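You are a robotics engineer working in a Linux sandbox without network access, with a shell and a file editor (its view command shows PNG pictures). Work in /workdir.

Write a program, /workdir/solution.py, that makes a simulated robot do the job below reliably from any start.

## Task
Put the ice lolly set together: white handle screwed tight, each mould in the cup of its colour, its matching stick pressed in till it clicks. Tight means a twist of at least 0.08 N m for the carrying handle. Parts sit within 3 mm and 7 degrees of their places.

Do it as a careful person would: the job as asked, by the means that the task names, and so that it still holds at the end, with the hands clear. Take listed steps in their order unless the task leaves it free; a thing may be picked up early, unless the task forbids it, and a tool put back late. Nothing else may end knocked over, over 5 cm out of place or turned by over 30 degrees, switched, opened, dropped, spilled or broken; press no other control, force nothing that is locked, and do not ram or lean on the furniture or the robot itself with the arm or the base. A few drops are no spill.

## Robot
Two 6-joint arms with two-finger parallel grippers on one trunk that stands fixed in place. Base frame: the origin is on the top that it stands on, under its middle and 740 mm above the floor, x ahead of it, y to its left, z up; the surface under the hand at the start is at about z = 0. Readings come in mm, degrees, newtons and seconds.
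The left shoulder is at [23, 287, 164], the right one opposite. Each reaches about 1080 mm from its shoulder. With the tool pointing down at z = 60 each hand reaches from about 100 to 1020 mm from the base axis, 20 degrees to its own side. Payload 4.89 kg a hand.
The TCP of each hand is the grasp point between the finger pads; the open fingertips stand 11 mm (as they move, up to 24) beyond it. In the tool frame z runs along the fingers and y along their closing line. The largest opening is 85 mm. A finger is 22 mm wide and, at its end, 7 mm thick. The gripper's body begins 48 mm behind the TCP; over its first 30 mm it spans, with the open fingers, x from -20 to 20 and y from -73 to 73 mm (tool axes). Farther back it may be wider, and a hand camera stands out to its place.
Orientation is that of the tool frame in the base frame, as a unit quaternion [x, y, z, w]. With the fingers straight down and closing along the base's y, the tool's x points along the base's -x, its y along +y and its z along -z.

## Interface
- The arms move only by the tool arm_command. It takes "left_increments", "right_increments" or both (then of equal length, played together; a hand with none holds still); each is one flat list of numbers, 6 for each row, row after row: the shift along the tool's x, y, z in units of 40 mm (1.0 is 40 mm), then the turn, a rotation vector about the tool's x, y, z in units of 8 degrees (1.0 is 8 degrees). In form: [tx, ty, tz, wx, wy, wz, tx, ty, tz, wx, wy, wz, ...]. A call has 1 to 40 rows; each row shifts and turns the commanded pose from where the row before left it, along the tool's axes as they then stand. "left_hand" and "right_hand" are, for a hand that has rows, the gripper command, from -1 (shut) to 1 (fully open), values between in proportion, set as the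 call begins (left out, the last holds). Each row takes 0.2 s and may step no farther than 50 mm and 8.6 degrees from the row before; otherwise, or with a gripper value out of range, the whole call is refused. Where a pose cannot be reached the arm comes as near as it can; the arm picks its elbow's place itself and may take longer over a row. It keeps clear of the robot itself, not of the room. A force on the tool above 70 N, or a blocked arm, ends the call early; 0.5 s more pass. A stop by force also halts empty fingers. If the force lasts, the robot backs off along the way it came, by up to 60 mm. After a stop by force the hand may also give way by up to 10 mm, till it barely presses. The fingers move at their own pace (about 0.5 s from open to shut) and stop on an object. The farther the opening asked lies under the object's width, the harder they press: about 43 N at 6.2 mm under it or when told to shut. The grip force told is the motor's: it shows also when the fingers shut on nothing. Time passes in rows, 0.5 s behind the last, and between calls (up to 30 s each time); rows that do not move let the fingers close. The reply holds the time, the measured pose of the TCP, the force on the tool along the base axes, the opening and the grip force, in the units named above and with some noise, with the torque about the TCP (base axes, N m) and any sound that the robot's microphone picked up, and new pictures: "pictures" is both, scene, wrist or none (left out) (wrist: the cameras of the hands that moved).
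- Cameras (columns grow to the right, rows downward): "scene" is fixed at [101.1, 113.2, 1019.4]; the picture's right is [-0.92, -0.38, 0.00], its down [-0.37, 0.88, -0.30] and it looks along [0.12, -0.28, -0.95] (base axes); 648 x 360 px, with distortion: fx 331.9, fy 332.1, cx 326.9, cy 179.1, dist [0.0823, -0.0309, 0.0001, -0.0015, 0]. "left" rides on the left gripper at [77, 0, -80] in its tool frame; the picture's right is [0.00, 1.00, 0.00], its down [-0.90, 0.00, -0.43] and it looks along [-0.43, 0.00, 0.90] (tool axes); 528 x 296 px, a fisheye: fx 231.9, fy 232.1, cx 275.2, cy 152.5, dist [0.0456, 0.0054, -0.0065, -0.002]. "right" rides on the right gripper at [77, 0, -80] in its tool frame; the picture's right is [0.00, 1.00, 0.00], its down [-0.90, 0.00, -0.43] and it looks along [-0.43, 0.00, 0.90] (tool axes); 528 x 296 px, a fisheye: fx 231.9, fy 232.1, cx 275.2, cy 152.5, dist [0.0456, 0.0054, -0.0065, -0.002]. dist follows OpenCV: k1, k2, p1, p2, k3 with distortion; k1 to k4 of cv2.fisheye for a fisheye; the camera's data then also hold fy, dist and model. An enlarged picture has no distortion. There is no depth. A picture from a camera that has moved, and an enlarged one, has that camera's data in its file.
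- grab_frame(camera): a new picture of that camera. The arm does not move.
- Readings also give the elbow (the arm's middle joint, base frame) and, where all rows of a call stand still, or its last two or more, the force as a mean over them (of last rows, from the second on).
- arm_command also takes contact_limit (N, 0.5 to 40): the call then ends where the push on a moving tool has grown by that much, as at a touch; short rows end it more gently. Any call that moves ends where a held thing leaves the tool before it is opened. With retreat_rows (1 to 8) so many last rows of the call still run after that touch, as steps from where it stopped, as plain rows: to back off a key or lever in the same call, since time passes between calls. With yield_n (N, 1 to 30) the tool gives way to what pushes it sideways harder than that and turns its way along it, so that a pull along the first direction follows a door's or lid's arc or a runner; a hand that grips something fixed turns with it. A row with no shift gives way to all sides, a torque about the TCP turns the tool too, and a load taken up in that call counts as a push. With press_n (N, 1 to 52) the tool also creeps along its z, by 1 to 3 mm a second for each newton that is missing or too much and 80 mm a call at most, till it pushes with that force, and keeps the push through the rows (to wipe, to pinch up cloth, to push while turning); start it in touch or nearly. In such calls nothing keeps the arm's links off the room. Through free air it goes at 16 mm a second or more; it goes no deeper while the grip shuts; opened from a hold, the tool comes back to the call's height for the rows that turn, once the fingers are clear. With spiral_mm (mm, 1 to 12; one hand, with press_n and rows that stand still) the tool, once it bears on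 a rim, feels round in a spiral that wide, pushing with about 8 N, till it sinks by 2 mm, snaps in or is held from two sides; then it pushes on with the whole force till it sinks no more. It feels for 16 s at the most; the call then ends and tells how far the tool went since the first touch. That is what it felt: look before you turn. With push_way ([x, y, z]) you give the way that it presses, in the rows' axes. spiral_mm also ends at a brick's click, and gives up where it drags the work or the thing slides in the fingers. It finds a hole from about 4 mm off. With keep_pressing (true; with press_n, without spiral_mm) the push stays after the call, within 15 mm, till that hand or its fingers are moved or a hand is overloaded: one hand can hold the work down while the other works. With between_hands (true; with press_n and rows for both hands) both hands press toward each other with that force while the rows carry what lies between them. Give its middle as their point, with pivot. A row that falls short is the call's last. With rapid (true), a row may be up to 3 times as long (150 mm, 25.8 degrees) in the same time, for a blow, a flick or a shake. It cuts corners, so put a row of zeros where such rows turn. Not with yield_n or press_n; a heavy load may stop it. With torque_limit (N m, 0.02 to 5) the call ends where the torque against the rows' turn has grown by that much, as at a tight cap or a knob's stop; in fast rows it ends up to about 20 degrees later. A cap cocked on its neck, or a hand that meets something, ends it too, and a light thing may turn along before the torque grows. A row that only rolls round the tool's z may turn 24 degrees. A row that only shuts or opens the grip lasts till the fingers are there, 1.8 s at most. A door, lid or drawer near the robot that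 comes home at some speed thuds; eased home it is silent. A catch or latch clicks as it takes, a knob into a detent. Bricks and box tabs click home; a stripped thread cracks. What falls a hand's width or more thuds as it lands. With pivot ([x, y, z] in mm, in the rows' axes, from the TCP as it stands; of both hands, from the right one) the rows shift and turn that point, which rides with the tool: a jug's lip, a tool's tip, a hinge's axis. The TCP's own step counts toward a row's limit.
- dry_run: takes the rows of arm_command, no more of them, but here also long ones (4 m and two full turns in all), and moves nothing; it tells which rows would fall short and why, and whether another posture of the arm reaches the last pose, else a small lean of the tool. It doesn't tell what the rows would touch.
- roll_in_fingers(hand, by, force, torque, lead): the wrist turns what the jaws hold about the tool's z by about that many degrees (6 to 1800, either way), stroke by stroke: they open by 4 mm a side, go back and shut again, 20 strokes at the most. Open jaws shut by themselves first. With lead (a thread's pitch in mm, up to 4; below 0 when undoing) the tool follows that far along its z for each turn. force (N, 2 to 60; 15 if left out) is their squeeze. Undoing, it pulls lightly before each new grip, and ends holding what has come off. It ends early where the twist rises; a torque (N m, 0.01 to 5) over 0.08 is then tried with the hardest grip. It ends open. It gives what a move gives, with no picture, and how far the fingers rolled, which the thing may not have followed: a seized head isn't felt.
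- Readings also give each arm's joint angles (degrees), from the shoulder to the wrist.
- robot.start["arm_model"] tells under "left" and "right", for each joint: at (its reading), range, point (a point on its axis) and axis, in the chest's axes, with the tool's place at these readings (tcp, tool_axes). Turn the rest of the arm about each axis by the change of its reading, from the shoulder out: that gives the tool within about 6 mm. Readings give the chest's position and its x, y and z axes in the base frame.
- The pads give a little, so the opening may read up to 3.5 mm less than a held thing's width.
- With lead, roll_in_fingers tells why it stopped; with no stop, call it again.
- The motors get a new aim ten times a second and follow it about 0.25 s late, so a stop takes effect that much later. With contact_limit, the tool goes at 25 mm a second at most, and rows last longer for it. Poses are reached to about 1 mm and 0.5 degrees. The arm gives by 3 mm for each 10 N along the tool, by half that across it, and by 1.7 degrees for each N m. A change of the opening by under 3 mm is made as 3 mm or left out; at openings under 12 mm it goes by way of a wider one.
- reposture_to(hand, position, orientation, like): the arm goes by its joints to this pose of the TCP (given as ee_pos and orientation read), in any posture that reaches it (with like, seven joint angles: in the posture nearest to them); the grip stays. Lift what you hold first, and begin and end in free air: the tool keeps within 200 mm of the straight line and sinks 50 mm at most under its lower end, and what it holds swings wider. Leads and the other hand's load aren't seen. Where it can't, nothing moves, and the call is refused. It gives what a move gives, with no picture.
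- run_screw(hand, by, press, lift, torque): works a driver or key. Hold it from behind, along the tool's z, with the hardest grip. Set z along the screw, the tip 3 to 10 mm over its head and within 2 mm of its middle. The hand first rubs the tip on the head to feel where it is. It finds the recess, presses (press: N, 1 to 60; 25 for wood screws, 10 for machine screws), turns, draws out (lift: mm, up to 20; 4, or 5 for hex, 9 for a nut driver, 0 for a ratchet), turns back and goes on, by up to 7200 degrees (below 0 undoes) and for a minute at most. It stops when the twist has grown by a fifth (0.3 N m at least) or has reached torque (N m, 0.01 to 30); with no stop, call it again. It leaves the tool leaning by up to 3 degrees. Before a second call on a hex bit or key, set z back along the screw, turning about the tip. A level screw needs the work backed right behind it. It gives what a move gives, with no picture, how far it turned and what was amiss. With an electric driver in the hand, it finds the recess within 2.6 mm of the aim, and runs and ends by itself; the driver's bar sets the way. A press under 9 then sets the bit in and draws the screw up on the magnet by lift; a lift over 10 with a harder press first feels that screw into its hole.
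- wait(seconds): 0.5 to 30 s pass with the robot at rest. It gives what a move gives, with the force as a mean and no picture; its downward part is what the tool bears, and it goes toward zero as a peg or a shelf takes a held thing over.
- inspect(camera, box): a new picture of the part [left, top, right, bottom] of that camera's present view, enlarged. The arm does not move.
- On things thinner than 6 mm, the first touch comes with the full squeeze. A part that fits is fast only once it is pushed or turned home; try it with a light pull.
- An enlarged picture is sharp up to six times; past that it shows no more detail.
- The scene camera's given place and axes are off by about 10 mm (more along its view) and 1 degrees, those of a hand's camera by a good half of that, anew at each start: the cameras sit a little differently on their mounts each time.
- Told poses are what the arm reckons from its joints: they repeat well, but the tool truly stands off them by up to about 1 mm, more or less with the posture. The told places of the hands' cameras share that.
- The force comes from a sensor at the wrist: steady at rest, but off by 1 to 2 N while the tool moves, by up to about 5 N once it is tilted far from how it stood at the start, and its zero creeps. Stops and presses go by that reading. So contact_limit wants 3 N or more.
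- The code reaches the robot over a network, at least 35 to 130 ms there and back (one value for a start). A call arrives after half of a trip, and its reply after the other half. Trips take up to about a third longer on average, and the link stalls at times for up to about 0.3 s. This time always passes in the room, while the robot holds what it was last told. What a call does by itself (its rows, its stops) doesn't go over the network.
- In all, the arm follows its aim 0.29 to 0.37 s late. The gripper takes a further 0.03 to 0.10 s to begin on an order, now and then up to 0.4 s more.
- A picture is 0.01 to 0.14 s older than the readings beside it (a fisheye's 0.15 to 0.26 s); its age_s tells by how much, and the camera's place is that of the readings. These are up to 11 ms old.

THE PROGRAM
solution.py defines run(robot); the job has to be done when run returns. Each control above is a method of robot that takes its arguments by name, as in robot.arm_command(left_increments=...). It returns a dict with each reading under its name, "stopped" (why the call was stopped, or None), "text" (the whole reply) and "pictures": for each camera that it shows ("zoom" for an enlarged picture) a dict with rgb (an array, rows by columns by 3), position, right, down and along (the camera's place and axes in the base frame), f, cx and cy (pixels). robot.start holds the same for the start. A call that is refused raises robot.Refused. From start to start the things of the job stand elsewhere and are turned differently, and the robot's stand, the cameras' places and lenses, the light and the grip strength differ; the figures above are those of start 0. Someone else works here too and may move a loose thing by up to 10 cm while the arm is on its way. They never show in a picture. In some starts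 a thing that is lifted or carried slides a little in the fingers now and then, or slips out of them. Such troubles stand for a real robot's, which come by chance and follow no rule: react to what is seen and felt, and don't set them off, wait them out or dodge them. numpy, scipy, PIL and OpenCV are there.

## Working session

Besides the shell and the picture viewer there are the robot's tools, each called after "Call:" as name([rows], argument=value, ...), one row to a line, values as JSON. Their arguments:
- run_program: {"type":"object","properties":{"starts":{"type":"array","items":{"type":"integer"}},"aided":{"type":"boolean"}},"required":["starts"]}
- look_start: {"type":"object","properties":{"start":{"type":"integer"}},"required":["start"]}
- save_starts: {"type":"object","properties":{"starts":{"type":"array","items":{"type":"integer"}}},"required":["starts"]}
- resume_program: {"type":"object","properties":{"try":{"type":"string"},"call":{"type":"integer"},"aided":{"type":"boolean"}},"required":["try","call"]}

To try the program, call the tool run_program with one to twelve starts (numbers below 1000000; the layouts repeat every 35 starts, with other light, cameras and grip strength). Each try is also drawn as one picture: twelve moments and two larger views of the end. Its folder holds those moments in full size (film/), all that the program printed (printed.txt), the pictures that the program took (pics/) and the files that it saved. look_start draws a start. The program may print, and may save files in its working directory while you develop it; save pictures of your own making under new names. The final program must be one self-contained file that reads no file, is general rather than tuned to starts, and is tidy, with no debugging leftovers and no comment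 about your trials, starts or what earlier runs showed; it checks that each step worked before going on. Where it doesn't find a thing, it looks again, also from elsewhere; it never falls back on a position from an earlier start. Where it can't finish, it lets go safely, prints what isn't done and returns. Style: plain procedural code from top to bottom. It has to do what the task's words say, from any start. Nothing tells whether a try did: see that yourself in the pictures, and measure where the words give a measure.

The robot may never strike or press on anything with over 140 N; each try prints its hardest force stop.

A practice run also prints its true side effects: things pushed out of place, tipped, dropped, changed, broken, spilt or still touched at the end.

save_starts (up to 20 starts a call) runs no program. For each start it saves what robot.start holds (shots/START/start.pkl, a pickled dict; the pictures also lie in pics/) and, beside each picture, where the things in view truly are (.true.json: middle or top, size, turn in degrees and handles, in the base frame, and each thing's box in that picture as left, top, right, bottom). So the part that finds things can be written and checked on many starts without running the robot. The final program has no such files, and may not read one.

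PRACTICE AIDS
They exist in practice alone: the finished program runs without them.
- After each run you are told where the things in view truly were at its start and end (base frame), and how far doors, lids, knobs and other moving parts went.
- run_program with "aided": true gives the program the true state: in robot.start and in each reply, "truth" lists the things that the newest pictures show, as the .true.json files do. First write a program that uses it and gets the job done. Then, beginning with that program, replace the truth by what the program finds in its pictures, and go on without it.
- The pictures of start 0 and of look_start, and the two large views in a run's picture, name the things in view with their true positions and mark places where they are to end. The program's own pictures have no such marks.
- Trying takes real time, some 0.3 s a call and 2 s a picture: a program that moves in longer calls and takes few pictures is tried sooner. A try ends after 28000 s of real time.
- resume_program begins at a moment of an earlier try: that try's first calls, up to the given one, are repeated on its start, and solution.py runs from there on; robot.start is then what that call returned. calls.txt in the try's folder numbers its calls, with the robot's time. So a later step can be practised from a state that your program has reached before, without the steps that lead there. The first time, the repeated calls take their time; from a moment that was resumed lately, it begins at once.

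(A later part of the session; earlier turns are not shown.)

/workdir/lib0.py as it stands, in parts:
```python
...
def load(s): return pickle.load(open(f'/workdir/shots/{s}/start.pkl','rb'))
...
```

```bash
cd /workdir && cat src/b_camera.py src/c_grasp.py src/dev_truth.py src/dev_log.py src/exp3.py
```

```text
# ---------------------------------------------------------------- pictures

mounts = {}   # hand -> how its camera truly sits against its told place


def camera_pose(data):
    return frame(data["position"], data["along"], data["right"])


def project(view, points):
    """Pixels and distances of points of the base frame in a view."""
    local = apply(inv(view["told"] @ mounts[view["hand"]]), points)
    off_axis = np.maximum(np.hypot(local[..., 0], local[..., 1]), 1e-9)
    if view["dist"] is None:
        spread = off_axis / np.maximum(local[..., 2], 1.0)
    else:
        theta = np.minimum(np.arctan2(off_axis, local[..., 2]), 1.4)
        spread = theta * np.polyval([*view["dist"][::-1], 1], theta ** 2)
    pixels = local[..., :2] * (spread / off_axis)[..., None] * view["focal"] + view["centre"]
    return pixels, np.linalg.norm(local, axis=-1)


def make_view(hand, data):
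    view = {"hand": hand, "rgb": data["rgb"], "told": camera_pose(data), "dist": data.get("dist"),
            "focal": np.array([data["f"], data.get("fy", data["f"])]), "centre": np.array([data["cx"], data["cy"]])}
    parts = [robot_spheres(h, joints(h)[None], now[h + "_width"]) for h in HANDS]
    view["robot"] = np.vstack([np.column_stack([centres[0], radii]) for centres, radii, _ in parts])
    return view


def wide_view(robot, hand):
    return make_view(hand, robot.grab_frame(camera=hand)["pictures"][hand])


def close_view(robot, hand, point, radius):
    """An enlarged picture of what lies within radius of a point."""
    lens = lenses[hand]
    pixel, distance = project({**lens["view"], "told": tool_pose(hand) @ lens["on tool"]}, point[None])
    half = max(30.0, lens["view"]["focal"][0] * np.arctan(radius / distance[0]))
    size = np.array(lens["view"]["rgb"].shape[1::-1])
    middle = np.clip(pixel[0], 20, size - 20)
    box = [*np.maximum(middle - half, 0), *np.minimum(middle + half, size)]
    return make_view(hand, robot.inspect(camera=hand, box=[int(side) for side in box])["pictures"]["zoom"])


lenses = {}


def load_cameras(start):
    for hand in HANDS:
        mounts[hand] = np.eye(4)
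        view = make_view(hand, start["pictures"][hand])
        lenses[hand] = {"view": view, "on tool": inv(tool_pose(hand)) @ view["told"]}


def viewpoint(hand, eye, target, heading):
    """The tool pose that puts the camera at eye, looking at target, with the fingers toward heading."""
    right = turn(z=heading)[:3, 1]
    return frame(eye, np.subtract(target, eye), right) @ inv(lenses[hand]["on tool"])


PARK = {"left": shift(380, 340, 340) @ turn(y=180), "right": shift(400, -320, 340) @ turn(y=180)}
# Camera place, the point it looks at, and the way the fingers point from it.
SURVEY = {"left": [((330, 270, 440), (290, 210, 0), 0), ((400, 90, 400), (330, 20, 0), -90),
                   ((130, 90, 400), (200, 60, 0), 75), ((210, -110, 320), (250, -100, 0), -20)],
          "right": [((350, -330, 440), (320, -300, 0), 0), ((420, -150, 400), (330, -160, 0), 90),
                    ((150, -150, 400), (220, -170, 0), -75), ((230, 10, 320), (260, -10, 0), 20)]}


# ---------------------------------------------------------------- choosing grasps

# Taken by its top end: where the fingertips come on the part's axis, the opening before, the width held.
TOP_GRASP = {"mould": (19, 54), "stick": (13, 36), "handle": (31, 48)}
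# Taken from the side: places on the axis, with the opening before.
SIDE_GRASPS = {"mould": [(-14, 52), (-24, 50)], "stick": [(-28, 26), (-20, 26), (-36, 26)], "handle": [(-5, 32), (-20, 32), (5, 32)]}


def top_grasp(name, roll=0.0):
    """The tool's pose in the part's frame when it holds the part by the top end."""
    tips, _ = TOP_GRASP[kind(name)]
    return shift(z=tips + 23.5) @ turn(z=roll) @ turn(y=180)


def rate(hand, goals, width, load=None, ignore=(), other_arm=False):
    """The clearance of each tool pose; very low where it is out of reach."""
    q, good = solve(hand, goals)
    return np.where(good, clearance(hand, q, width, load, ignore, other_arm), -1000.0)


def side_grasps(name):
    """Ways to pick up a lying part, the best first: (score, hand, tool pose in the part's frame, opening)."""
    pose = things[name]
    level = inv(pose) @ frame(pose[:3, 3], pose[:3, 2], UP)
    slope = angle(pose[:3, 2], UP) - 90
    options = []
    for hand in HANDS:
        for rank, (place, opening) in enumerate(SIDE_GRASPS[kind(name)]):
            ways = [(roll, pitch, flip) for roll in (0, -12, 12, -24, 24) for pitch in (0, -15, 15, -30, 30) for flip in (0, 180) if pitch + slope > -16]
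            grasps = np.array([level @ shift(z=place) @ turn(z=roll) @ turn(y=-90 + pitch + slope) @ turn(z=flip) @ shift(z=-15)
                               for roll, pitch, flip in ways])
            gaps = np.min([rate(hand, pose @ grasps @ shift(z=-back), opening, ignore=[name]) for back in (0, 25, 60, 110)], axis=0)
            for (roll, pitch, _), grasp, gap in zip(ways, grasps, gaps):
                cost = rank + abs(roll) / 6 + abs(pitch) / 10 + 2 * (SIDE[hand] * (pose[1, 3] - 100) < 0)
                if gap > 1:
                    options.append((min(gap, 14) - cost, hand, grasp, opening, gap, roll, pitch))
    return sorted(options, key=lambda option: -option[0])


def meeting_places(giver, name, in_hand):
    """Ways to pass a part on, the best first: (score, the part's pose, the taker's tool pose in the part's frame)."""
    taker, stand = OTHER[giver], things["stand"][:3, 3]
    tool = inv(in_hand)
    square = frame([0, 0, 0], UP, -tool[:3, 2])
    slant = angle(tool[:3, 2], -UP) / 2
    ways = [(x, y, z, heading, lean) for x in (260, 340, 420) for y in (-200, -100, 0, 100, 200) for z in (130, 190, 260)
            for heading in (-25, 0, 25) for lean in (-10, 5)]
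    poses = np.array([shift(x, y, z) @ turn(z=90 * SIDE[taker] + heading) @ turn(y=slant + lean) @ turn(z=180) @ inv(square)
                      for x, y, z, heading, lean in ways])
    q, good = solve(giver, poses @ tool)
    width = now[giver + "_width"]
    gaps = np.where(good, clearance(giver, q, width, (name, in_hand), other_arm=False), -1000)
    mine, radii, link = robot_spheres(giver, q, 30)
    options = []
    for roll in (90, -90):
        grasp = square @ top_grasp(name, roll)
        opening = TOP_GRASP[kind(name)][1]
        gap = gaps
        for back in (0, 100):
            taker_q, good = solve(taker, poses @ grasp @ shift(z=-back))
            theirs, their_radii, _ = robot_spheres(taker, taker_q, opening)
            gap = np.minimum(gap, np.where(good, clearance(taker, taker_q, opening, other_arm=False), -1000))
            gap = np.minimum(gap, 20 + gap_between(mine, radii, theirs, their_radii))
        for (x, y, z, heading, lean), pose, g in zip(ways, poses, gap):
            over = [np.hypot(x - p[0, 3], y - p[1, 3]) - (130 if n in ("stand", "holder") else 40) for n, p in things.items() if n != "room"]
            if g > 20:
                options.append((min(g, 35) + min(min(over), 60) / 3 - z / 10 - abs(heading) / 25, pose, grasp, g, (x, y, z, heading, lean)))
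    return sorted(options, key=lambda option: -option[0])


def truth_pose(t):
    yaw, tilt = np.radians(t['yaw']), np.radians(t['tilt'])
    if t['tilt'] < 5 or t['name'] in ('leaflet', 'stick holder', 'lolly stand'):
        return shift(*t['centre']) @ turn(z=t['yaw'])
    return frame(t['centre'], [np.cos(yaw) * np.sin(tilt), np.sin(yaw) * np.sin(tilt), np.cos(tilt)], UP)


def truth_things(lst):
    out = {}
    for t in lst:
        n = t['name']; P = truth_pose(t)
        if n == 'leaflet':
            if t['centre'][1] > 300: continue
            P = shift(t['centre'][0], t['centre'][1], 0) @ turn(z=t['yaw'] + 90) @ shift(-96.5) @ turn(y=36)
        elif n == 'stick holder': n = 'holder'; P[2, 3] = 0
        elif n == 'lolly stand': n = 'stand'; P[2, 3] = 0
        elif n == 'carrying handle': n = 'white handle'
        elif 'lolly' in n: n = n.replace('lolly ', '')
        else: continue
        out[n] = P
    return out


import pickle as _pk, time as _time
_LOG = []
class Log:
    def __init__(s, robot):
        s.r = robot; s.start = robot.start; s.Refused = robot.Refused; s.n = 0; s.f = open('log.txt', 'w'); s.t0 = _time.time()
        s.truth = robot.start.get('truth'); s.vf = open('views.pkl', 'wb'); _LOG.append(s)
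        _pk.dump({k: v for k, v in robot.start.items() if k != 'pictures'}, open('start.pkl', 'wb'))
    def __getattr__(s, name):
        def call(**kw):
            out = getattr(s.r, name)(**kw); s.n += 1
            if out.get('pictures'): s.truth = out.get('truth')
            args = {k: (len(v) // 6 if k.endswith('increments') else v) for k, v in kw.items()}
            hands = [h for h in HANDS if h + '_increments' in kw or kw.get('hand') == h] or (HANDS if name == 'wait' else [])
            txt = ' '.join(f"{h[0]}:{out[h+'_ee_pos']} F{out[h+'_wrist_force']} T{out[h+'_ft_torque']} w{out[h+'_width']} g{out[h+'_grip_force']}" for h in hands if h + '_ee_pos' in out)
            known = ('t', 'chest', 'left_', 'right_', 'left joints', 'right joints', 'pictures', 'truth')
            extra = [l for l in out['text'].split('\n') if not l.startswith(known) or l.startswith(('the', 'tu', 'to'))]
            print(s.n, round(_time.time() - s.t0), out.get('t', ''), name, args, txt, 'STOP ' + str(out['stopped']) if out['stopped'] else '', extra if name != 'inspect' else '', file=s.f, flush=True)
            return out
        return call
def savepic(name, p):
    _pk.dump(p, open(name + '.pkl', 'wb')); cv2.imwrite(name + '.png', p['rgb'][:, :, ::-1])
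_views = []
_make_view = make_view
def make_view(hand, data):
    v = _make_view(hand, data)
    if _LOG:
        L = _LOG[0]
        _views.append({**{k: x for k, x in v.items() if k in ('hand', 'told', 'dist', 'focal', 'centre', 'robot')}, 'n': L.n, 'truth': L.truth,
                       'mounts': {h: m.copy() for h, m in mounts.items()}, 'things': dict(things), 'held': dict(held),
                       'tools': {h: tool_pose(h) for h in HANDS}, 'widths': {h: now[h + '_width'] for h in HANDS}})
        _pk.dump(_views[-1], L.vf); L.vf.flush()
        v['n'] = L.n; v['truth'] = L.truth
    return v

def run(robot):
    robot=Log(robot)
    now.update(robot.start); load_arms(robot.start); load_cameras(robot.start)
    things['room']=np.eye(4); things['walls']=shift(760,-560); things['leaflet']=shift(455,0)@turn(y=36)
    for h in HANDS:
        T=tool_pose(h); slide(robot,h,shift(z=max(0,350-T[2,3]))@T,step=45)
    travel(robot,'right',PARK['right'])
    seen={}
    for h in HANDS:
        for e,t,hd in SURVEY[h]:
            travel(robot,h,viewpoint(h,e,t,hd),rest=2); v=wide_view(robot,h); seen.update(truth_things(v['truth']))
        travel(robot,h,PARK[h])
    things.update(seen)
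    for n in ['white handle']+[c+' stick' for c in COLOURS]+[c+' mould' for c in COLOURS]:
        if n not in things: print('unseen',n); continue
        P=things[n]; h='left' if P[1,3]>0 else 'right'
        if 'mould' in n and int(P[0,3])%2: continue
        for yaw in (0,90,-90):
            try:
                G=shift(P[0,3],P[1,3],135)@turn(z=yaw)@turn(y=180)
                if clearance(h,solve(h,[G])[0],85)[0]<12: continue
                if np.linalg.norm(tool_pose(OTHER[h])[:3,3]-PARK[OTHER[h]][:3,3])>10: travel(robot,OTHER[h],PARK[OTHER[h]])
                travel(robot,h,G); close_view(robot,h,P[:3,3],65); break
            except Failed as e: print(n,e)
```

Call:
run_program(starts=[106,107,108,110,111,112,113,114,115,116,117,118], aided=true)

```text
start 106: the program ran to its end; ended at 68 s after 35 calls; force stops 0; side effects: none; picture: runs/011_start106/film.png
truly, at the start (base frame, mm): lolly stand middle [308.0, -11.0, 19.0], turned -89.0 degrees; yellow lolly mould middle [224.0, 141.0, 41.0], turned 49.0 degrees; green lolly mould middle [482.0, 306.0, 41.0], turned 98.0 degrees; orange lolly mould middle [326.0, 298.0, 41.0], turned 159.0 degrees; pink lolly mould middle [317.0, 129.0, 41.0], turned 123.0 degrees; blue lolly mould middle [351.0, 224.0, 41.0], turned -103.0 degrees; purple lolly mould middle [131.0, 200.0, 41.0], turned -159.0 degrees; carrying handle middle [455.0, 180.0, 16.0], turned -121.0 degrees; yellow lolly stick middle [456.0, -9.0, 24.0], turned -101.0 degrees; green lolly stick middle [146.0, -245.0, 24.0], turned 140.0 degrees; orange lolly stick middle [450.0, -207.0, 23.0], turned -132.0 degrees; pink lolly stick middle [137.0, -157.0, 24.0], turned -170.0 degrees; blue lolly stick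 middle [139.0, -11.0, 23.0], turned -120.0 degrees; purple lolly stick middle [238.0, -164.0, 57.0], turned -90.0 degrees; leaflet middle [617.0, 23.0, 133.0], turned -91.0 degrees; stick holder middle [310.0, -200.0, 31.0], turned -90.0 degrees
truly, at the end (base frame, mm): lolly stand middle [308.0, -11.0, 19.0], turned -89.0 degrees; yellow lolly mould middle [224.0, 141.0, 41.0], turned 49.0 degrees; green lolly mould middle [482.0, 306.0, 41.0], turned 98.0 degrees; orange lolly mould middle [326.0, 298.0, 41.0], turned 159.0 degrees; pink lolly mould middle [317.0, 129.0, 41.0], turned 123.0 degrees; blue lolly mould middle [351.0, 224.0, 41.0], turned -103.0 degrees; purple lolly mould middle [131.0, 200.0, 41.0], turned -159.0 degrees; carrying handle middle [455.0, 180.0, 16.0], turned -121.0 degrees; yellow lolly stick middle [456.0, -9.0, 24.0], turned -101.0 degrees; green lolly stick middle [146.0, -245.0, 24.0], turned 140.0 degrees; orange lolly stick middle [450.0, -207.0, 23.0], turned -132.0 degrees; pink lolly stick middle [137.0, -157.0, 24.0], turned -170.0 degrees; blue lolly stick middle [139.0, -11.0, 23.0], turned -120.0 degrees; purple lolly stick middle [238.0, -164.0, 57.0], turned -90.0 degrees; small lemon half middle [350.0, 410.0, 18.0], turned -90.0 degrees; small cone middle [260.0, 460.0, 19.0], turned -90.0 degrees

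start 107: the program ran to its end; ended at 71 s after 37 calls; force stops 0; side effects: none; picture: runs/011_start107/film.png
truly, at the start (base frame, mm): lolly stand middle [240.0, 0.0, 19.0], turned -97.0 degrees; yellow lolly mould middle [168.0, 181.0, 41.0], turned -137.0 degrees; green lolly mould middle [367.0, 307.0, 41.0], turned 135.0 degrees; orange lolly mould middle [95.0, 74.0, 41.0], turned -55.0 degrees; pink lolly mould middle [251.0, 240.0, 41.0], turned -88.0 degrees; blue lolly mould middle [182.0, 301.0, 41.0], turned 122.0 degrees; purple lolly mould middle [386.0, 189.0, 41.0], turned 67.0 degrees; carrying handle middle [303.0, 176.0, 16.0], turned 34.0 degrees; yellow lolly stick middle [332.0, -164.0, 57.0], turned -90.0 degrees; green lolly stick middle [231.0, -328.0, 24.0], turned -77.0 degrees; orange lolly stick middle [328.0, -318.0, 24.0], turned 99.0 degrees; pink lolly stick middle [420.0, -176.0, 21.0], turned 108.0 degrees; blue lolly stick middle [84.0, -207.0, 23.0], turned 80.0 degrees; purple lolly stick middle [418.0, -29.0, 23.0], turned 105.0 degrees; leaflet middle [559.0, 15.0, 133.0], turned -90.0 degrees; stick holder middle [260.0, -200.0, 31.0], turned -90.0 degrees
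truly, at the end (base frame, mm): lolly stand middle [240.0, 0.0, 19.0], turned -97.0 degrees; yellow lolly mould middle [168.0, 181.0, 41.0], turned -137.0 degrees; green lolly mould middle [367.0, 307.0, 41.0], turned 135.0 degrees; orange lolly mould middle [95.0, 74.0, 41.0], turned -55.0 degrees; pink lolly mould middle [251.0, 240.0, 41.0], turned -88.0 degrees; blue lolly mould middle [182.0, 301.0, 41.0], turned 122.0 degrees; purple lolly mould middle [386.0, 189.0, 41.0], turned 67.0 degrees; carrying handle middle [303.0, 176.0, 16.0], turned 34.0 degrees; yellow lolly stick middle [332.0, -164.0, 57.0], turned -90.0 degrees; green lolly stick middle [231.0, -328.0, 24.0], turned -77.0 degrees; orange lolly stick middle [328.0, -318.0, 24.0], turned 99.0 degrees; pink lolly stick middle [420.0, -176.0, 21.0], turned 108.0 degrees; blue lolly stick middle [84.0, -207.0, 23.0], turned 80.0 degrees; purple lolly stick middle [418.0, -29.0, 23.0], turned 105.0 degrees; leaflet middle [559.0, 15.0, 133.0], turned -90.0 degrees; small lemon half middle [300.0, 410.0, 18.0], turned -90.0 degrees

start 108: the program ran to its end; ended at 62 s after 33 calls; force stops 0; side effects: none; picture: runs/011_start108/film.png
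truly, at the start (base frame, mm): lolly stand middle [300.0, 15.0, 19.0], turned -90.0 degrees; yellow lolly mould middle [233.0, 202.0, 41.0], turned -41.0 degrees; green lolly mould middle [230.0, 353.0, 41.0], turned 45.0 degrees; orange lolly mould middle [89.0, 192.0, 41.0], turned 29.0 degrees; pink lolly mould middle [320.0, 187.0, 41.0], turned 113.0 degrees; blue lolly mould middle [423.0, 47.0, 41.0], turned 86.0 degrees; purple lolly mould middle [427.0, -49.0, 41.0], turned 108.0 degrees; carrying handle middle [409.0, 203.0, 16.0], turned -70.0 degrees; yellow lolly stick middle [457.0, -166.0, 24.0], turned -75.0 degrees; green lolly stick middle [149.0, -29.0, 23.0], turned 108.0 degrees; orange lolly stick middle [165.0, 74.0, 24.0], turned 55.0 degrees; pink lolly stick middle [471.0, -300.0, 24.0], turned -49.0 degrees; blue lolly stick middle [213.0, -344.0, 24.0], turned -64.0 degrees; purple lolly stick middle [149.0, -148.0, 23.0], turned -83.0 degrees; stick holder middle [310.0, -200.0, 31.0], turned -90.0 degrees; leaflet middle [614.0, 18.0, 133.0], turned -90.0 degrees
truly, at the end (base frame, mm): lolly stand middle [300.0, 15.0, 19.0], turned -90.0 degrees; yellow lolly mould middle [233.0, 202.0, 41.0], turned -41.0 degrees; green lolly mould middle [230.0, 353.0, 41.0], turned 45.0 degrees; orange lolly mould middle [89.0, 192.0, 41.0], turned 29.0 degrees; pink lolly mould middle [320.0, 187.0, 41.0], turned 113.0 degrees; blue lolly mould middle [423.0, 47.0, 41.0], turned 86.0 degrees; purple lolly mould middle [427.0, -49.0, 41.0], turned 108.0 degrees; carrying handle middle [409.0, 203.0, 16.0], turned -70.0 degrees; yellow lolly stick middle [457.0, -166.0, 24.0], turned -75.0 degrees; green lolly stick middle [149.0, -29.0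, 23.0], turned 108.0 degrees; orange lolly stick middle [165.0, 74.0, 24.0], turned 55.0 degrees; pink lolly stick middle [471.0, -300.0, 24.0], turned -49.0 degrees; blue lolly stick middle [213.0, -344.0, 24.0], turned -64.0 degrees; purple lolly stick middle [149.0, -148.0, 23.0], turned -83.0 degrees; small lemon half middle [350.0, 410.0, 18.0], turned -90.0 degrees; small cone middle [260.0, 460.0, 19.0], turned -90.0 degrees

start 110: the program ran to its end; ended at 72 s after 41 calls; force stops 0; side effects: none; picture: runs/011_start110/film.png
truly, at the start (base frame, mm): lolly stand middle [300.0, -35.0, 19.0], turned -90.0 degrees; yellow lolly mould middle [450.0, -19.0, 41.0], turned 10.0 degrees; green lolly mould middle [143.0, 165.0, 41.0], turned -103.0 degrees; orange lolly mould middle [172.0, 316.0, 41.0], turned 104.0 degrees; pink lolly mould middle [129.0, -88.0, 41.0], turned 100.0 degrees; blue lolly mould middle [156.0, 22.0, 41.0], turned -103.0 degrees; purple lolly mould middle [390.0, 190.0, 41.0], turned -165.0 degrees; carrying handle middle [309.0, 120.0, 16.0], turned -12.0 degrees; yellow lolly stick middle [318.0, -370.0, 24.0], turned -169.0 degrees; green lolly stick middle [259.0, -357.0, 24.0], turned -2.0 degrees; orange lolly stick middle [467.0, -266.0, 23.0], turned -133.0 degrees; pink lolly stick middle [470.0, -347.0, 24.0], turned -62.0 degrees; blue lolly stick middle [440.0, -143.0, 23.0], turned -43.0 degrees; purple lolly stick middle [144.0, -266.0, 24.0], turned -38.0 degrees; leaflet middle [613.0, -46.0, 133.0], turned -91.0 degrees; small lemon half middle [350.0, 360.0, 18.0], turned -90.0 degrees
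truly, at the end (base frame, mm): lolly stand middle [300.0, -35.0, 19.0], turned -90.0 degrees; yellow lolly mould middle [450.0, -19.0, 41.0], turned 10.0 degrees; green lolly mould middle [143.0, 165.0, 41.0], turned -103.0 degrees; orange lolly mould middle [172.0, 316.0, 41.0], turned 104.0 degrees; pink lolly mould middle [129.0, -88.0, 41.0], turned 100.0 degrees; blue lolly mould middle [156.0, 22.0, 41.0], turned -103.0 degrees; purple lolly mould middle [390.0, 190.0, 41.0], turned -165.0 degrees; carrying handle middle [309.0, 120.0, 16.0], turned -12.0 degrees; yellow lolly stick middle [318.0, -370.0, 24.0], turned -169.0 degrees; green lolly stick middle [259.0, -357.0, 24.0], turned -2.0 degrees; orange lolly stick middle [467.0, -266.0, 23.0], turned -133.0 degrees; pink lolly stick middle [470.0, -347.0, 24.0], turned -62.0 degrees; blue lolly stick middle [440.0, -143.0, 23.0], turned -43.0 degrees; purple lolly stick middle [144.0, -266.0, 24.0], turned -38.0 degrees; small lemon half middle [350.0, 360.0, 18.0], turned -90.0 degrees; small cone middle [260.0, 410.0, 19.0], turned -90.0 degrees

start 111: the program ran to its end; ended at 73 s after 35 calls; force stops 0; side effects: none; picture: runs/011_start111/film.png
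truly, at the start (base frame, mm): lolly stand middle [300.0, 15.0, 19.0], turned -90.0 degrees; yellow lolly mould middle [433.0, 273.0, 41.0], turned 180.0 degrees; green lolly mould middle [428.0, 23.0, 41.0], turned 177.0 degrees; orange lolly mould middle [249.0, 357.0, 41.0], turned 103.0 degrees; pink lolly mould middle [243.0, 157.0, 41.0], turned -161.0 degrees; blue lolly mould middle [170.0, 103.0, 41.0], turned 24.0 degrees; purple lolly mould middle [335.0, 217.0, 41.0], turned -67.0 degrees; carrying handle middle [437.0, 109.0, 16.0], turned 33.0 degrees; yellow lolly stick middle [364.0, -154.0, 57.0], turned -96.0 degrees; green lolly stick middle [342.0, -290.0, 24.0], turned 121.0 degrees; orange lolly stick middle [229.0, -324.0, 23.0], turned 61.0 degrees; pink lolly stick middle [357.0, -226.0, 57.0], turned -96.0 degrees; blue lolly stick middle [167.0, -38.0, 23.0], turned -120.0 degrees; purple lolly stick middle [118.0, -210.0, 24.0], turned -155.0 degrees; leaflet middle [609.0, 15.0, 133.0], turned -90.0 degrees; leaflet middle [609.0, 675.0, 133.0], turned -90.0 degrees
truly, at the end (base frame, mm): lolly stand middle [300.0, 15.0, 19.0], turned -90.0 degrees; yellow lolly mould middle [433.0, 273.0, 41.0], turned 180.0 degrees; green lolly mould middle [428.0, 23.0, 41.0], turned 177.0 degrees; orange lolly mould middle [249.0, 357.0, 41.0], turned 103.0 degrees; pink lolly mould middle [243.0, 157.0, 41.0], turned -161.0 degrees; blue lolly mould middle [170.0, 103.0, 41.0], turned 24.0 degrees; purple lolly mould middle [335.0, 217.0, 41.0], turned -67.0 degrees; carrying handle middle [437.0, 109.0, 16.0], turned 33.0 degrees; yellow lolly stick middle [364.0, -154.0, 57.0], turned -96.0 degrees; green lolly stick middle [342.0,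 -290.0, 24.0], turned 121.0 degrees; orange lolly stick middle [229.0, -324.0, 23.0], turned 61.0 degrees; pink lolly stick middle [357.0, -226.0, 57.0], turned -96.0 degrees; blue lolly stick middle [167.0, -38.0, 23.0], turned -120.0 degrees; purple lolly stick middle [118.0, -210.0, 24.0], turned -155.0 degrees; stick holder middle [289.0, -183.0, 31.0], turned -96.0 degrees; small lemon half middle [350.0, 410.0, 18.0], turned -90.0 degrees
blue stick no clear way for the right hand
blue stick no clear way for the right hand
blue stick no clear way for the right hand

start 112: the program ran to its end; ended at 70 s after 37 calls; force stops 0; side effects: none; picture: runs/011_start112/film.png
truly, at the start (base frame, mm): lolly stand middle [301.0, -48.0, 19.0], turned -88.0 degrees; yellow lolly mould middle [344.0, 203.0, 41.0], turned 72.0 degrees; green lolly mould middle [155.0, 107.0, 41.0], turned -105.0 degrees; orange lolly mould middle [372.0, 266.0, 41.0], turned 91.0 degrees; pink lolly mould middle [336.0, 85.0, 41.0], turned -93.0 degrees; blue lolly mould middle [96.0, 14.0, 41.0], turned -133.0 degrees; purple lolly mould middle [83.0, 122.0, 41.0], turned 5.0 degrees; carrying handle middle [464.0, 75.0, 16.0], turned 72.0 degrees; yellow lolly stick middle [228.0, -376.0, 24.0], turned -111.0 degrees; green lolly stick middle [238.0, -286.0, 57.0], turned -90.0 degrees; orange lolly stick middle [167.0, -155.0, 24.0], turned -93.0 degrees; pink lolly stick middle [312.0, -362.0, 24.0], turned 78.0 degrees; blue lolly stick middle [458.0, -195.0, 24.0], turned 146.0 degrees; purple lolly stick middle [130.0, -258.0, 24.0], turned -157.0 degrees; stick holder middle [310.0, -250.0, 31.0], turned -90.0 degrees; leaflet middle [613.0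, -52.0, 133.0], turned -90.0 degrees
truly, at the end (base frame, mm): lolly stand middle [301.0, -48.0, 19.0], turned -88.0 degrees; yellow lolly mould middle [344.0, 203.0, 41.0], turned 72.0 degrees; green lolly mould middle [155.0, 107.0, 41.0], turned -105.0 degrees; orange lolly mould middle [372.0, 266.0, 41.0], turned 91.0 degrees; pink lolly mould middle [336.0, 85.0, 41.0], turned -93.0 degrees; blue lolly mould middle [96.0, 14.0, 41.0], turned -133.0 degrees; purple lolly mould middle [83.0, 122.0, 41.0], turned 5.0 degrees; carrying handle middle [464.0, 75.0, 16.0], turned 72.0 degrees; yellow lolly stick middle [228.0, -376.0, 24.0], turned -111.0 degrees; green lolly stick middle [238.0, -286.0, 57.0], turned -90.0 degrees; orange lolly stick middle [167.0, -155.0, 24.0], turned -93.0 degrees; pink lolly stick middle [312.0, -362.0, 24.0], turned 78.0 degrees; blue lolly stick middle [458.0, -195.0, 24.0], turned 146.0 degrees; purple lolly stick middle [130.0, -258.0, 24.0], turned -157.0 degrees; small lemon half middle [350.0, 360.0, 18.0], turned -90.0 degrees; leaflet middle [613.0, -52.0, 133.0], turned -90.0 degrees

start 113: the program ran to its end; ended at 77 s after 42 calls; force stops 0; side effects: none; picture: runs/011_start113/film.png
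truly, at the start (base frame, mm): lolly stand middle [269.0, -20.0, 19.0], turned 89.0 degrees; yellow lolly mould middle [414.0, 50.0, 41.0], turned 174.0 degrees; green lolly mould middle [230.0, 216.0, 41.0], turned -112.0 degrees; orange lolly mould middle [151.0, 304.0, 41.0], turned -167.0 degrees; pink lolly mould middle [414.0, -74.0, 41.0], turned -48.0 degrees; blue lolly mould middle [429.0, 257.0, 41.0], turned -26.0 degrees; purple lolly mould middle [157.0, 147.0, 41.0], turned -12.0 degrees; carrying handle middle [317.0, 131.0, 16.0], turned -10.0 degrees; yellow lolly stick middle [463.0, -218.0, 23.0], turned 133.0 degrees; green lolly stick middle [377.0, -344.0, 24.0], turned -89.0 degrees; orange lolly stick middle [442.0, 110.0, 24.0], turned -1.0 degrees; pink lolly stick middle [154.0, -222.0, 24.0], turned -140.0 degrees; blue lolly stick middle [475.0, -143.0, 24.0], turned -89.0 degrees; purple lolly stick middle [238.0, -164.0, 57.0], turned -90.0 degrees; leaflet middle [609.0, 15.0, 133.0], turned -90.0 degrees; stick holder middle [310.0, -200.0, 31.0], turned -90.0 degrees
truly, at the end (base frame, mm): lolly stand middle [269.0, -20.0, 19.0], turned 89.0 degrees; yellow lolly mould middle [414.0, 50.0, 41.0], turned 174.0 degrees; green lolly mould middle [230.0, 216.0, 41.0], turned -112.0 degrees; orange lolly mould middle [151.0, 304.0, 41.0], turned -167.0 degrees; pink lolly mould middle [414.0, -74.0, 41.0], turned -48.0 degrees; blue lolly mould middle [429.0, 257.0, 41.0], turned -26.0 degrees; purple lolly mould middle [157.0, 147.0, 41.0], turned -12.0 degrees; carrying handle middle [317.0, 131.0, 16.0], turned -10.0 degrees; yellow lolly stick middle [463.0, -218.0, 23.0], turned 133.0 degrees; green lolly stick middle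 [377.0, -344.0, 24.0], turned -89.0 degrees; orange lolly stick middle [442.0, 110.0, 24.0], turned -1.0 degrees; pink lolly stick middle [154.0, -222.0, 24.0], turned -140.0 degrees; blue lolly stick middle [475.0, -143.0, 24.0], turned -89.0 degrees; purple lolly stick middle [238.0, -164.0, 57.0], turned -90.0 degrees; stick holder middle [310.0, -200.0, 31.0], turned -90.0 degrees; leaflet middle [609.0, 15.0, 133.0], turned -90.0 degrees

start 114: the program ran to its end; ended at 63 s after 33 calls; force stops 0; side effects: none; picture: runs/011_start114/film.png
truly, at the start (base frame, mm): lolly stand middle [205.0, -2.0, 19.0], turned 86.0 degrees; yellow lolly mould middle [428.0, 179.0, 41.0], turned -103.0 degrees; green lolly mould middle [317.0, 132.0, 41.0], turned 164.0 degrees; orange lolly mould middle [164.0, 228.0, 41.0], turned -89.0 degrees; pink lolly mould middle [253.0, 173.0, 41.0], turned -19.0 degrees; blue lolly mould middle [453.0, -7.0, 41.0], turned -104.0 degrees; purple lolly mould middle [270.0, 252.0, 41.0], turned 64.0 degrees; carrying handle middle [458.0, -141.0, 16.0], turned -127.0 degrees; yellow lolly stick middle [469.0, -216.0, 24.0], turned 1.0 degrees; green lolly stick middle [372.0, 25.0, 24.0], turned 117.0 degrees; orange lolly stick middle [365.0, -98.0, 24.0], turned 157.0 degrees; pink lolly stick middle [260.0, -374.0, 23.0], turned -78.0 degrees; blue lolly stick middle [343.0, -406.0, 24.0], turned -92.0 degrees; purple lolly stick middle [447.0, -372.0, 24.0], turned -88.0 degrees; leaflet middle [609.0, -35.0, 133.0], turned -90.0 degrees; small lemon half middle [350.0, 360.0, 18.0], turned -90.0 degrees
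truly, at the end (base frame, mm): lolly stand middle [205.0, -2.0, 19.0], turned 86.0 degrees; yellow lolly mould middle [428.0, 179.0, 41.0], turned -103.0 degrees; green lolly mould middle [317.0, 132.0, 41.0], turned 164.0 degrees; orange lolly mould middle [164.0, 228.0, 41.0], turned -89.0 degrees; pink lolly mould middle [253.0, 173.0, 41.0], turned -19.0 degrees; blue lolly mould middle [453.0, -7.0, 41.0], turned -104.0 degrees; purple lolly mould middle [270.0, 252.0, 41.0], turned 64.0 degrees; carrying handle middle [458.0, -141.0, 16.0], turned -127.0 degrees; yellow lolly stick middle [469.0, -216.0, 24.0], turned 1.0 degrees; green lolly stick middle [372.0, 25.0, 24.0], turned 117.0 degrees; orange lolly stick middle [365.0, -98.0, 24.0], turned 157.0 degrees; pink lolly stick middle [260.0, -374.0, 23.0], turned -78.0 degrees; blue lolly stick middle [343.0, -406.0, 24.0], turned -92.0 degrees; purple lolly stick middle [447.0, -372.0, 24.0], turned -88.0 degrees; stick holder middle [310.0, -250.0, 31.0], turned -90.0 degrees; small lemon half middle [350.0, 360.0, 18.0], turned -90.0 degrees
purple stick no clear way for the right hand
purple stick no clear way for the right hand
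purple stick no clear way for the right hand
yellow mould no clear way for the right hand
yellow mould no clear way for the right hand
yellow mould no clear way for the right hand
orange mould no clear way for the right hand
orange mould no clear way for the right hand
orange mould no clear way for the right hand
purple mould no clear way for the right hand
purple mould no clear way for the right hand
purple mould no clear way for the right hand

start 115: the program ran to its end; ended at 70 s after 37 calls; force stops 0; side effects: none; picture: runs/011_start115/film.png
truly, at the start (base frame, mm): lolly stand middle [199.0, -47.0, 19.0], turned -107.0 degrees; yellow lolly mould middle [138.0, 108.0, 41.0], turned -146.0 degrees; green lolly mould middle [380.0, 100.0, 41.0], turned 43.0 degrees; orange lolly mould middle [158.0, 271.0, 41.0], turned 92.0 degrees; pink lolly mould middle [421.0, 166.0, 41.0], turned 163.0 degrees; blue lolly mould middle [397.0, 266.0, 41.0], turned 15.0 degrees; purple lolly mould middle [447.0, -133.0, 41.0], turned -108.0 degrees; carrying handle middle [276.0, 211.0, 16.0], turned -147.0 degrees; yellow lolly stick middle [162.0, -265.0, 24.0], turned -54.0 degrees; green lolly stick middle [338.0, -361.0, 24.0], turned 134.0 degrees; orange lolly stick middle [204.0, -369.0, 24.0], turned -142.0 degrees; pink lolly stick middle [461.0, -55.0, 23.0], turned 72.0 degrees; blue lolly stick middle [371.0, -29.0, 24.0], turned -69.0 degrees; purple lolly stick middle [463.0, -246.0, 24.0], turned -77.0 degrees; leaflet middle [617.0, -29.0, 133.0], turned -91.0 degrees; stick holder middle [310.0, -250.0, 31.0], turned -90.0 degrees
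truly, at the end (base frame, mm): lolly stand middle [199.0, -47.0, 19.0], turned -107.0 degrees; yellow lolly mould middle [138.0, 108.0, 41.0], turned -146.0 degrees; green lolly mould middle [380.0, 100.0, 41.0], turned 43.0 degrees; orange lolly mould middle [158.0, 271.0, 41.0], turned 92.0 degrees; pink lolly mould middle [421.0, 166.0, 41.0], turned 163.0 degrees; blue lolly mould middle [397.0, 266.0, 41.0], turned 15.0 degrees; purple lolly mould middle [447.0, -133.0, 41.0], turned -108.0 degrees; carrying handle middle [276.0, 211.0, 16.0], turned -147.0 degrees; yellow lolly stick middle [162.0, -265.0, 24.0], turned -54.0 degrees; green lolly stick middle [338.0, -361.0, 24.0], turned 134.0 degrees; orange lolly stick middle [204.0, -369.0, 24.0], turned -142.0 degrees; pink lolly stick middle [461.0, -55.0, 23.0], turned 72.0 degrees; blue lolly stick middle [371.0, -29.0, 24.0], turned -69.0 degrees; purple lolly stick middle [463.0, -246.0, 24.0], turned -77.0 degrees; leaflet middle [617.0, -29.0, 133.0], turned -91.0 degrees; small lemon half middle [350.0, 360.0, 18.0], turned -90.0 degrees

start 116: the program ran to its end; ended at 69 s after 41 calls; force stops 0; side effects: none; picture: runs/011_start116/film.png
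truly, at the start (base frame, mm): lolly stand middle [258.0, -57.0, 19.0], turned -7.0 degrees; yellow lolly mould middle [445.0, -14.0, 41.0], turned 25.0 degrees; green lolly mould middle [371.0, 139.0, 41.0], turned 61.0 degrees; orange lolly mould middle [79.0, 37.0, 41.0], turned -81.0 degrees; pink lolly mould middle [274.0, 217.0, 41.0], turned 147.0 degrees; blue lolly mould middle [448.0, 132.0, 41.0], turned 47.0 degrees; purple lolly mould middle [230.0, 85.0, 41.0], turned 112.0 degrees; carrying handle middle [400.0, 271.0, 16.0], turned 17.0 degrees; yellow lolly stick middle [274.0, -362.0, 24.0], turned -9.0 degrees; green lolly stick middle [238.0, -286.0, 57.0], turned -90.0 degrees; orange lolly stick middle [420.0, -96.0, 23.0], turned -134.0 degrees; pink lolly stick middle [121.0, -213.0, 24.0], turned 144.0 degrees; blue lolly stick middle [461.0, -214.0, 24.0], turned -164.0 degrees; purple lolly stick middle [486.0, -301.0, 24.0], turned -41.0 degrees; leaflet middle [609.0, -35.0, 133.0], turned -90.0 degrees; stick holder middle [310.0, -250.0, 31.0], turned -90.0 degrees
truly, at the end (base frame, mm): lolly stand middle [258.0, -57.0, 19.0], turned -7.0 degrees; yellow lolly mould middle [445.0, -14.0, 41.0], turned 25.0 degrees; green lolly mould middle [371.0, 139.0, 41.0], turned 61.0 degrees; orange lolly mould middle [79.0, 37.0, 41.0], turned -81.0 degrees; pink lolly mould middle [274.0, 217.0, 41.0], turned 147.0 degrees; blue lolly mould middle [448.0, 132.0, 41.0], turned 47.0 degrees; purple lolly mould middle [230.0, 85.0, 41.0], turned 112.0 degrees; carrying handle middle [400.0, 271.0, 16.0], turned 17.0 degrees; yellow lolly stick middle [274.0, -362.0, 24.0], turned -9.0 degrees; green lolly stick middle [238.0, -286.0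, 57.0], turned -90.0 degrees; orange lolly stick middle [420.0, -96.0, 23.0], turned -134.0 degrees; pink lolly stick middle [121.0, -213.0, 24.0], turned 144.0 degrees; blue lolly stick middle [461.0, -214.0, 24.0], turned -164.0 degrees; purple lolly stick middle [486.0, -301.0, 24.0], turned -41.0 degrees; stick holder middle [310.0, -250.0, 31.0], turned -90.0 degrees; small lemon half middle [350.0, 360.0, 18.0], turned -90.0 degrees

start 117: the program ran to its end; ended at 66 s after 38 calls; force stops 0; side effects: none; picture: runs/011_start117/film.png
truly, at the start (base frame, mm): lolly stand middle [232.0, -6.0, 19.0], turned -89.0 degrees; yellow lolly mould middle [249.0, 311.0, 41.0], turned 64.0 degrees; green lolly mould middle [278.0, 155.0, 41.0], turned -35.0 degrees; orange lolly mould middle [80.0, 195.0, 41.0], turned 45.0 degrees; pink lolly mould middle [346.0, 200.0, 41.0], turned 125.0 degrees; blue lolly mould middle [182.0, 224.0, 41.0], turned -23.0 degrees; purple lolly mould middle [426.0, 290.0, 41.0], turned 6.0 degrees; carrying handle middle [383.0, -58.0, 16.0], turned -89.0 degrees; yellow lolly stick middle [70.0, -187.0, 24.0], turned -135.0 degrees; green lolly stick middle [404.0, -276.0, 24.0], turned -165.0 degrees; orange lolly stick middle [91.0, -263.0, 24.0], turned 120.0 degrees; pink lolly stick middle [271.0, -342.0, 24.0], turned -61.0 degrees; blue lolly stick middle [185.0, -327.0, 23.0], turned -148.0 degrees; purple lolly stick middle [188.0, -164.0, 57.0], turned -90.0 degrees; leaflet middle [553.0, -32.0, 133.0], turned -88.0 degrees; stick holder middle [260.0, -200.0, 31.0], turned -90.0 degrees
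truly, at the end (base frame, mm): lolly stand middle [232.0, -6.0, 19.0], turned -89.0 degrees; yellow lolly mould middle [249.0, 311.0, 41.0], turned 64.0 degrees; green lolly mould middle [278.0, 155.0, 41.0], turned -35.0 degrees; orange lolly mould middle [80.0, 195.0, 41.0], turned 45.0 degrees; pink lolly mould middle [346.0, 200.0, 41.0], turned 125.0 degrees; blue lolly mould middle [182.0, 224.0, 41.0], turned -23.0 degrees; purple lolly mould middle [426.0, 290.0, 41.0], turned 6.0 degrees; carrying handle middle [383.0, -58.0, 16.0], turned -89.0 degrees; yellow lolly stick middle [70.0, -187.0, 24.0], turned -135.0 degrees; green lolly stick middle [404.0, -276.0, 24.0], turned -165.0 degrees; orange lolly stick middle [91.0, -263.0, 24.0], turned 120.0 degrees; pink lolly stick middle [271.0, -342.0, 24.0], turned -61.0 degrees; blue lolly stick middle [185.0, -327.0, 23.0], turned -148.0 degrees; purple lolly stick middle [188.0, -164.0, 57.0], turned -90.0 degrees; small lemon half middle [300.0, 410.0, 18.0], turned -90.0 degrees; pulp strainer middle [355.0, 525.0, 15.0], turned -90.0 degrees

start 118: the program ran to its end; ended at 87 s after 47 calls; force stops 0; side effects: none; picture: runs/011_start118/film.png
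truly, at the start (base frame, mm): lolly stand middle [190.0, 8.0, 19.0], turned 82.0 degrees; yellow lolly mould middle [142.0, 192.0, 41.0], turned 23.0 degrees; green lolly mould middle [354.0, -87.0, 41.0], turned -102.0 degrees; orange lolly mould middle [370.0, 170.0, 41.0], turned -172.0 degrees; pink lolly mould middle [216.0, 214.0, 41.0], turned -148.0 degrees; blue lolly mould middle [312.0, 201.0, 41.0], turned 6.0 degrees; purple lolly mould middle [348.0, 278.0, 41.0], turned -23.0 degrees; carrying handle middle [153.0, 297.0, 16.0], turned 0.0 degrees; yellow lolly stick middle [446.0, 118.0, 24.0], turned -105.0 degrees; green lolly stick middle [143.0, -159.0, 24.0], turned 97.0 degrees; orange lolly stick middle [212.0, -315.0, 23.0], turned 46.0 degrees; pink lolly stick middle [476.0, -116.0, 23.0], turned -40.0 degrees; blue lolly stick middle [416.0, 14.0, 24.0], turned -147.0 degrees; purple lolly stick middle [462.0, -226.0, 23.0], turned -115.0 degrees; leaflet middle [609.0, 15.0, 133.0], turned -90.0 degrees; small lemon half middle [350.0, 410.0, 18.0], turned -90.0 degrees
truly, at the end (base frame, mm): lolly stand middle [190.0, 8.0, 19.0], turned 82.0 degrees; yellow lolly mould middle [142.0, 192.0, 41.0], turned 23.0 degrees; green lolly mould middle [354.0, -87.0, 41.0], turned -102.0 degrees; orange lolly mould middle [370.0, 170.0, 41.0], turned -172.0 degrees; pink lolly mould middle [216.0, 214.0, 41.0], turned -148.0 degrees; blue lolly mould middle [312.0, 201.0, 41.0], turned 6.0 degrees; purple lolly mould middle [348.0, 278.0, 41.0], turned -23.0 degrees; carrying handle middle [153.0, 297.0, 16.0], turned 0.0 degrees; yellow lolly stick middle [446.0, 118.0, 24.0], turned -105.0 degrees; green lolly stick middle [143.0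, -159.0, 24.0], turned 97.0 degrees; orange lolly stick middle [212.0, -315.0, 23.0], turned 46.0 degrees; pink lolly stick middle [476.0, -116.0, 23.0], turned -40.0 degrees; blue lolly stick middle [416.0, 14.0, 24.0], turned -147.0 degrees; purple lolly stick middle [462.0, -226.0, 23.0], turned -115.0 degrees; small lemon half middle [350.0, 410.0, 18.0], turned -90.0 degrees; small cone middle [260.0, 460.0, 19.0], turned -90.0 degrees
```

```bash
cd /workdir && ls runs/011_start106 runs/011_start106/pics | head -70; cat mont.py; cat runs/011_start106/log.txt | cut -c1-200 | head -30
```

```text
runs/011_start106:
calls.txt
film
film.png
log.txt
pics
printed.txt
solution.py
start.pkl
views.pkl

runs/011_start106/pics:
000_left.json
000_left.png
000_right.json
000_right.png
000_scene.json
000_scene.png
006_left.json
006_left.png
008_left.json
008_left.png
011_left.json
011_left.png
013_left.json
013_left.png
017_right.json
017_right.png
020_right.json
020_right.png
023_right.json
023_right.png
026_right.json
026_right.png
030_zoom.json
030_zoom.png
034_zoom.json
034_zoom.png
036_zoom.json
036_zoom.png
039_zoom.json
039_zoom.png
043_zoom.json
043_zoom.png
045_zoom.json
045_zoom.png
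import sys,cv2,numpy as np,os
# usage: mont.py dir cols w h names...
d=sys.argv[1]; cols=int(sys.argv[2]); w=int(sys.argv[3]); h=int(sys.argv[4]); names=sys.argv[5:]
def fit(n):
    f=os.path.join(d,n if n.endswith(('.png','.jpg')) else n+'.png')
    im=cv2.imread(f); s=min(w/im.shape[1],h/im.shape[0]); im=cv2.resize(im,None,fx=s,fy=s,interpolation=cv2.INTER_CUBIC if s>1 else cv2.INTER_AREA)
    o=np.zeros((h,w,3),np.uint8); o[:im.shape[0],:im.shape[1]]=im[:h,:w]; cv2.putText(o,os.path.basename(n)[:28],(3,12),0,0.42,(0,0,255),1); return o
ims=[fit(n) for n in names]
while len(ims)%cols: ims.append(np.zeros((h,w,3),np.uint8))
cv2.imwrite('/workdir/v/a.png',np.vstack([np.hstack(ims[i:i+cols]) for i in range(0,len(ims),cols)]))
1 2 1.1 arm_command {'left_increments': 2} l:[602.6, 443.1, 350.1] F[-0.2, -0.2, -0.1] T[0.02, -0.04, -0.01] w85.1 g0.1  []
2 4 2.6 arm_command {'right_increments': 4} r:[539.2, -156.2, 350.2] F[-0.7, 0.2, 0.0] T[0.0, -0.12, -0.01] w85.1 g0.1  []
3 7 4.6 arm_command {'right_increments': 6} r:[399.8, -320.6, 339.5] F[0.1, 0.3, -0.5] T[-0.01, 0.03, 0.01] w85.1 g0.1  []
4 11 7.2 arm_command {'left_increments': 9} l:[355.2, 254.5, 333.3] F[0.3, -0.9, -0.3] T[0.09, 0.13, -0.08] w85.1 g0.0  []
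5 15  grab_frame {'camera': 'left'}   []
6 20 11.3 arm_command {'left_increments': 16} l:[382.2, 38.4, 304.0] F[-1.0, -0.2, 0.6] T[-0.02, -0.07, -0.04] w85.1 g0.0  []
7 23  grab_frame {'camera': 'left'}   []
8 32 17.8 arm_command {'left_increments': 27} l:[157.4, 115.3, 295.6] F[1.4, 0.6, 0.0] T[-0.03, 0.07, -0.08] w85.1 g0.1  []
9 35  grab_frame {'camera': 'left'}   []
10 40 21.8 arm_command {'left_increments': 16} l:[254.5, -118.4, 218.8] F[-1.0, -0.8, 0.6] T[0.05, -0.07, -0.07] w85.1 g0.1  []
11 44  grab_frame {'camera': 'left'}   []
12 49 25.3 arm_command {'left_increments': 13} l:[379.5, 339.9, 339.6] F[-0.1, -0.4, 0.1] T[0.06, -0.01, -0.02] w85.1 g0.1  []
13 53 27.6 arm_command {'right_increments': 7} r:[378.1, -323.3, 332.9] F[-1.0, 0.7, 0.3] T[-0.05, -0.18, -0.01] w85.1 g0.0  []
14 56  grab_frame {'camera': 'right'}   []
15 60 31.4 arm_command {'right_increments': 15} r:[396.5, -116.9, 295.2] F[-0.6, 0.5, -0.4] T[-0.07, -0.1, 0.02] w85.1 g0.1  []
16 64  grab_frame {'camera': 'right'}   []
17 73 37.7 arm_command {'right_increments': 27} r:[177.1, -188.3, 299.3] F[-0.1, -1.0, 1.3] T[0.08, -0.03, 0.02] w85.1 g0.1  []
18 78  grab_frame {'camera': 'right'}   []
19 85 43.8 arm_command {'right_increments': 26} r:[273.2, 14.9, 215.9] F[-0.8, 1.1, -0.3] T[-0.15, -0.13, 0.08] w85.1 g0.0  []
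20 91  grab_frame {'camera': 'right'}   []
21 94 46.6 arm_command {'right_increments': 10} r:[400.3, -320.0, 340.4] F[-0.7, -0.1, -0.4] T[0.02, -0.1, 0.0] w85.1 g0.2  []
22 97 49.3 arm_command {'left_increments': 9} l:[454.9, 180.5, 134.9] F[-0.2, -0.6, 0.4] T[0.1, -0.03, 0.0] w85.1 g0.0  []
23 102  inspect {'camera': 'left', 'box': [206, 65, 343, 203]}   
24 106 52.0 arm_command {'left_increments': 9} l:[380.0, 338.9, 340.6] F[-0.1, -0.4, -0.4] T[0.05, -0.02, -0.02] w85.1 g0.2  []
25 109 54.8 arm_command {'right_increments': 10} r:[455.0, -8.0, 135.6] F[-0.6, -0.7, 0.5] T[0.11, -0.11, 0.01] w85.1 g0.0  []
26 112  inspect {'camera': 'right', 'box': [203, 68, 344, 209]}   
27 115 56.9 arm_command {'right_increments': 6} r:[450.9, -207.6, 134.1] F[-0.5, 0.4, 0.1] T[-0.04, -0.09, -0.02] w85.1 g0.0  []
28 118  inspect {'camera': 'right', 'box': [204, 66, 345, 207]}   
29 122 59.9 arm_command {'right_increments': 10} r:[139.4, -10.4, 134.8] F[-0.2, -0.2, -0.5] T[0.05, -0.07, 0.01] w85.1 g0.1  []
30 126  inspect {'camera': 'right', 'box': [204, 67, 345, 208]}   
```

```bash
cd /workdir && cat > data.py <<'EOF'
import pickle, glob, os, re, cv2, numpy as np
def run_dirs(prefix='011'):
    return sorted(glob.glob(f'/workdir/runs/{prefix}_start*'))
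def load_views(d):
    vs=[]
    with open(d+'/views.pkl','rb') as f:
        while True:
            try: vs.append(pickle.load(f))
            except EOFError: break
    pics=sorted(p for p in glob.glob(d+'/pics/*.png') if re.search(r'\d+_(left|right|zoom)\.png$',p))
    pics=sorted(pics,key=lambda p:(int(os.path.basename(p).split('_')[0]),p))
    assert len(pics)==len(vs),(len(pics),len(vs))
    for v,p in zip(vs,pics):
        v['file']=p; v['rgb']=cv2.imread(p)[:,:,::-1].copy()
    return vs
def load_start(d): return pickle.load(open(d+'/start.pkl','rb'))
def grid(ims,cols,path='/workdir/v/a.png'):
    h=max(i.shape[0] for i in ims); w=max(i.shape[1] for i in ims)
    ims=[np.pad(i if i.ndim==3 else np.dstack([i]*3),((0,h-i.shape[0]),(0,w-i.shape[1]),(0,0))) for i in ims]
    while len(ims)%cols: ims.append(np.zeros((h,w,3),np.uint8))
    cv2.imwrite(path,np.vstack([np.hstack(ims[i:i+cols]) for i in range(0,len(ims),cols)])[:,:,::-1])
EOF
python3 -c "
from data import *
for d in run_dirs(): print(d,len(load_views(d)))
vs=load_views(run_dirs()[0]); grid([v['rgb'] for v in vs[2:10]]+[vs[0]['rgb']],3)
"
```

```text
/workdir/runs/011_start106 16
/workdir/runs/011_start107 17
/workdir/runs/011_start108 15
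/workdir/runs/011_start110 19
/workdir/runs/011_start111 16
/workdir/runs/011_start112 17
/workdir/runs/011_start113 18
/workdir/runs/011_start114 15
/workdir/runs/011_start115 17
/workdir/runs/011_start116 19
/workdir/runs/011_start117 18
/workdir/runs/011_start118 20
```

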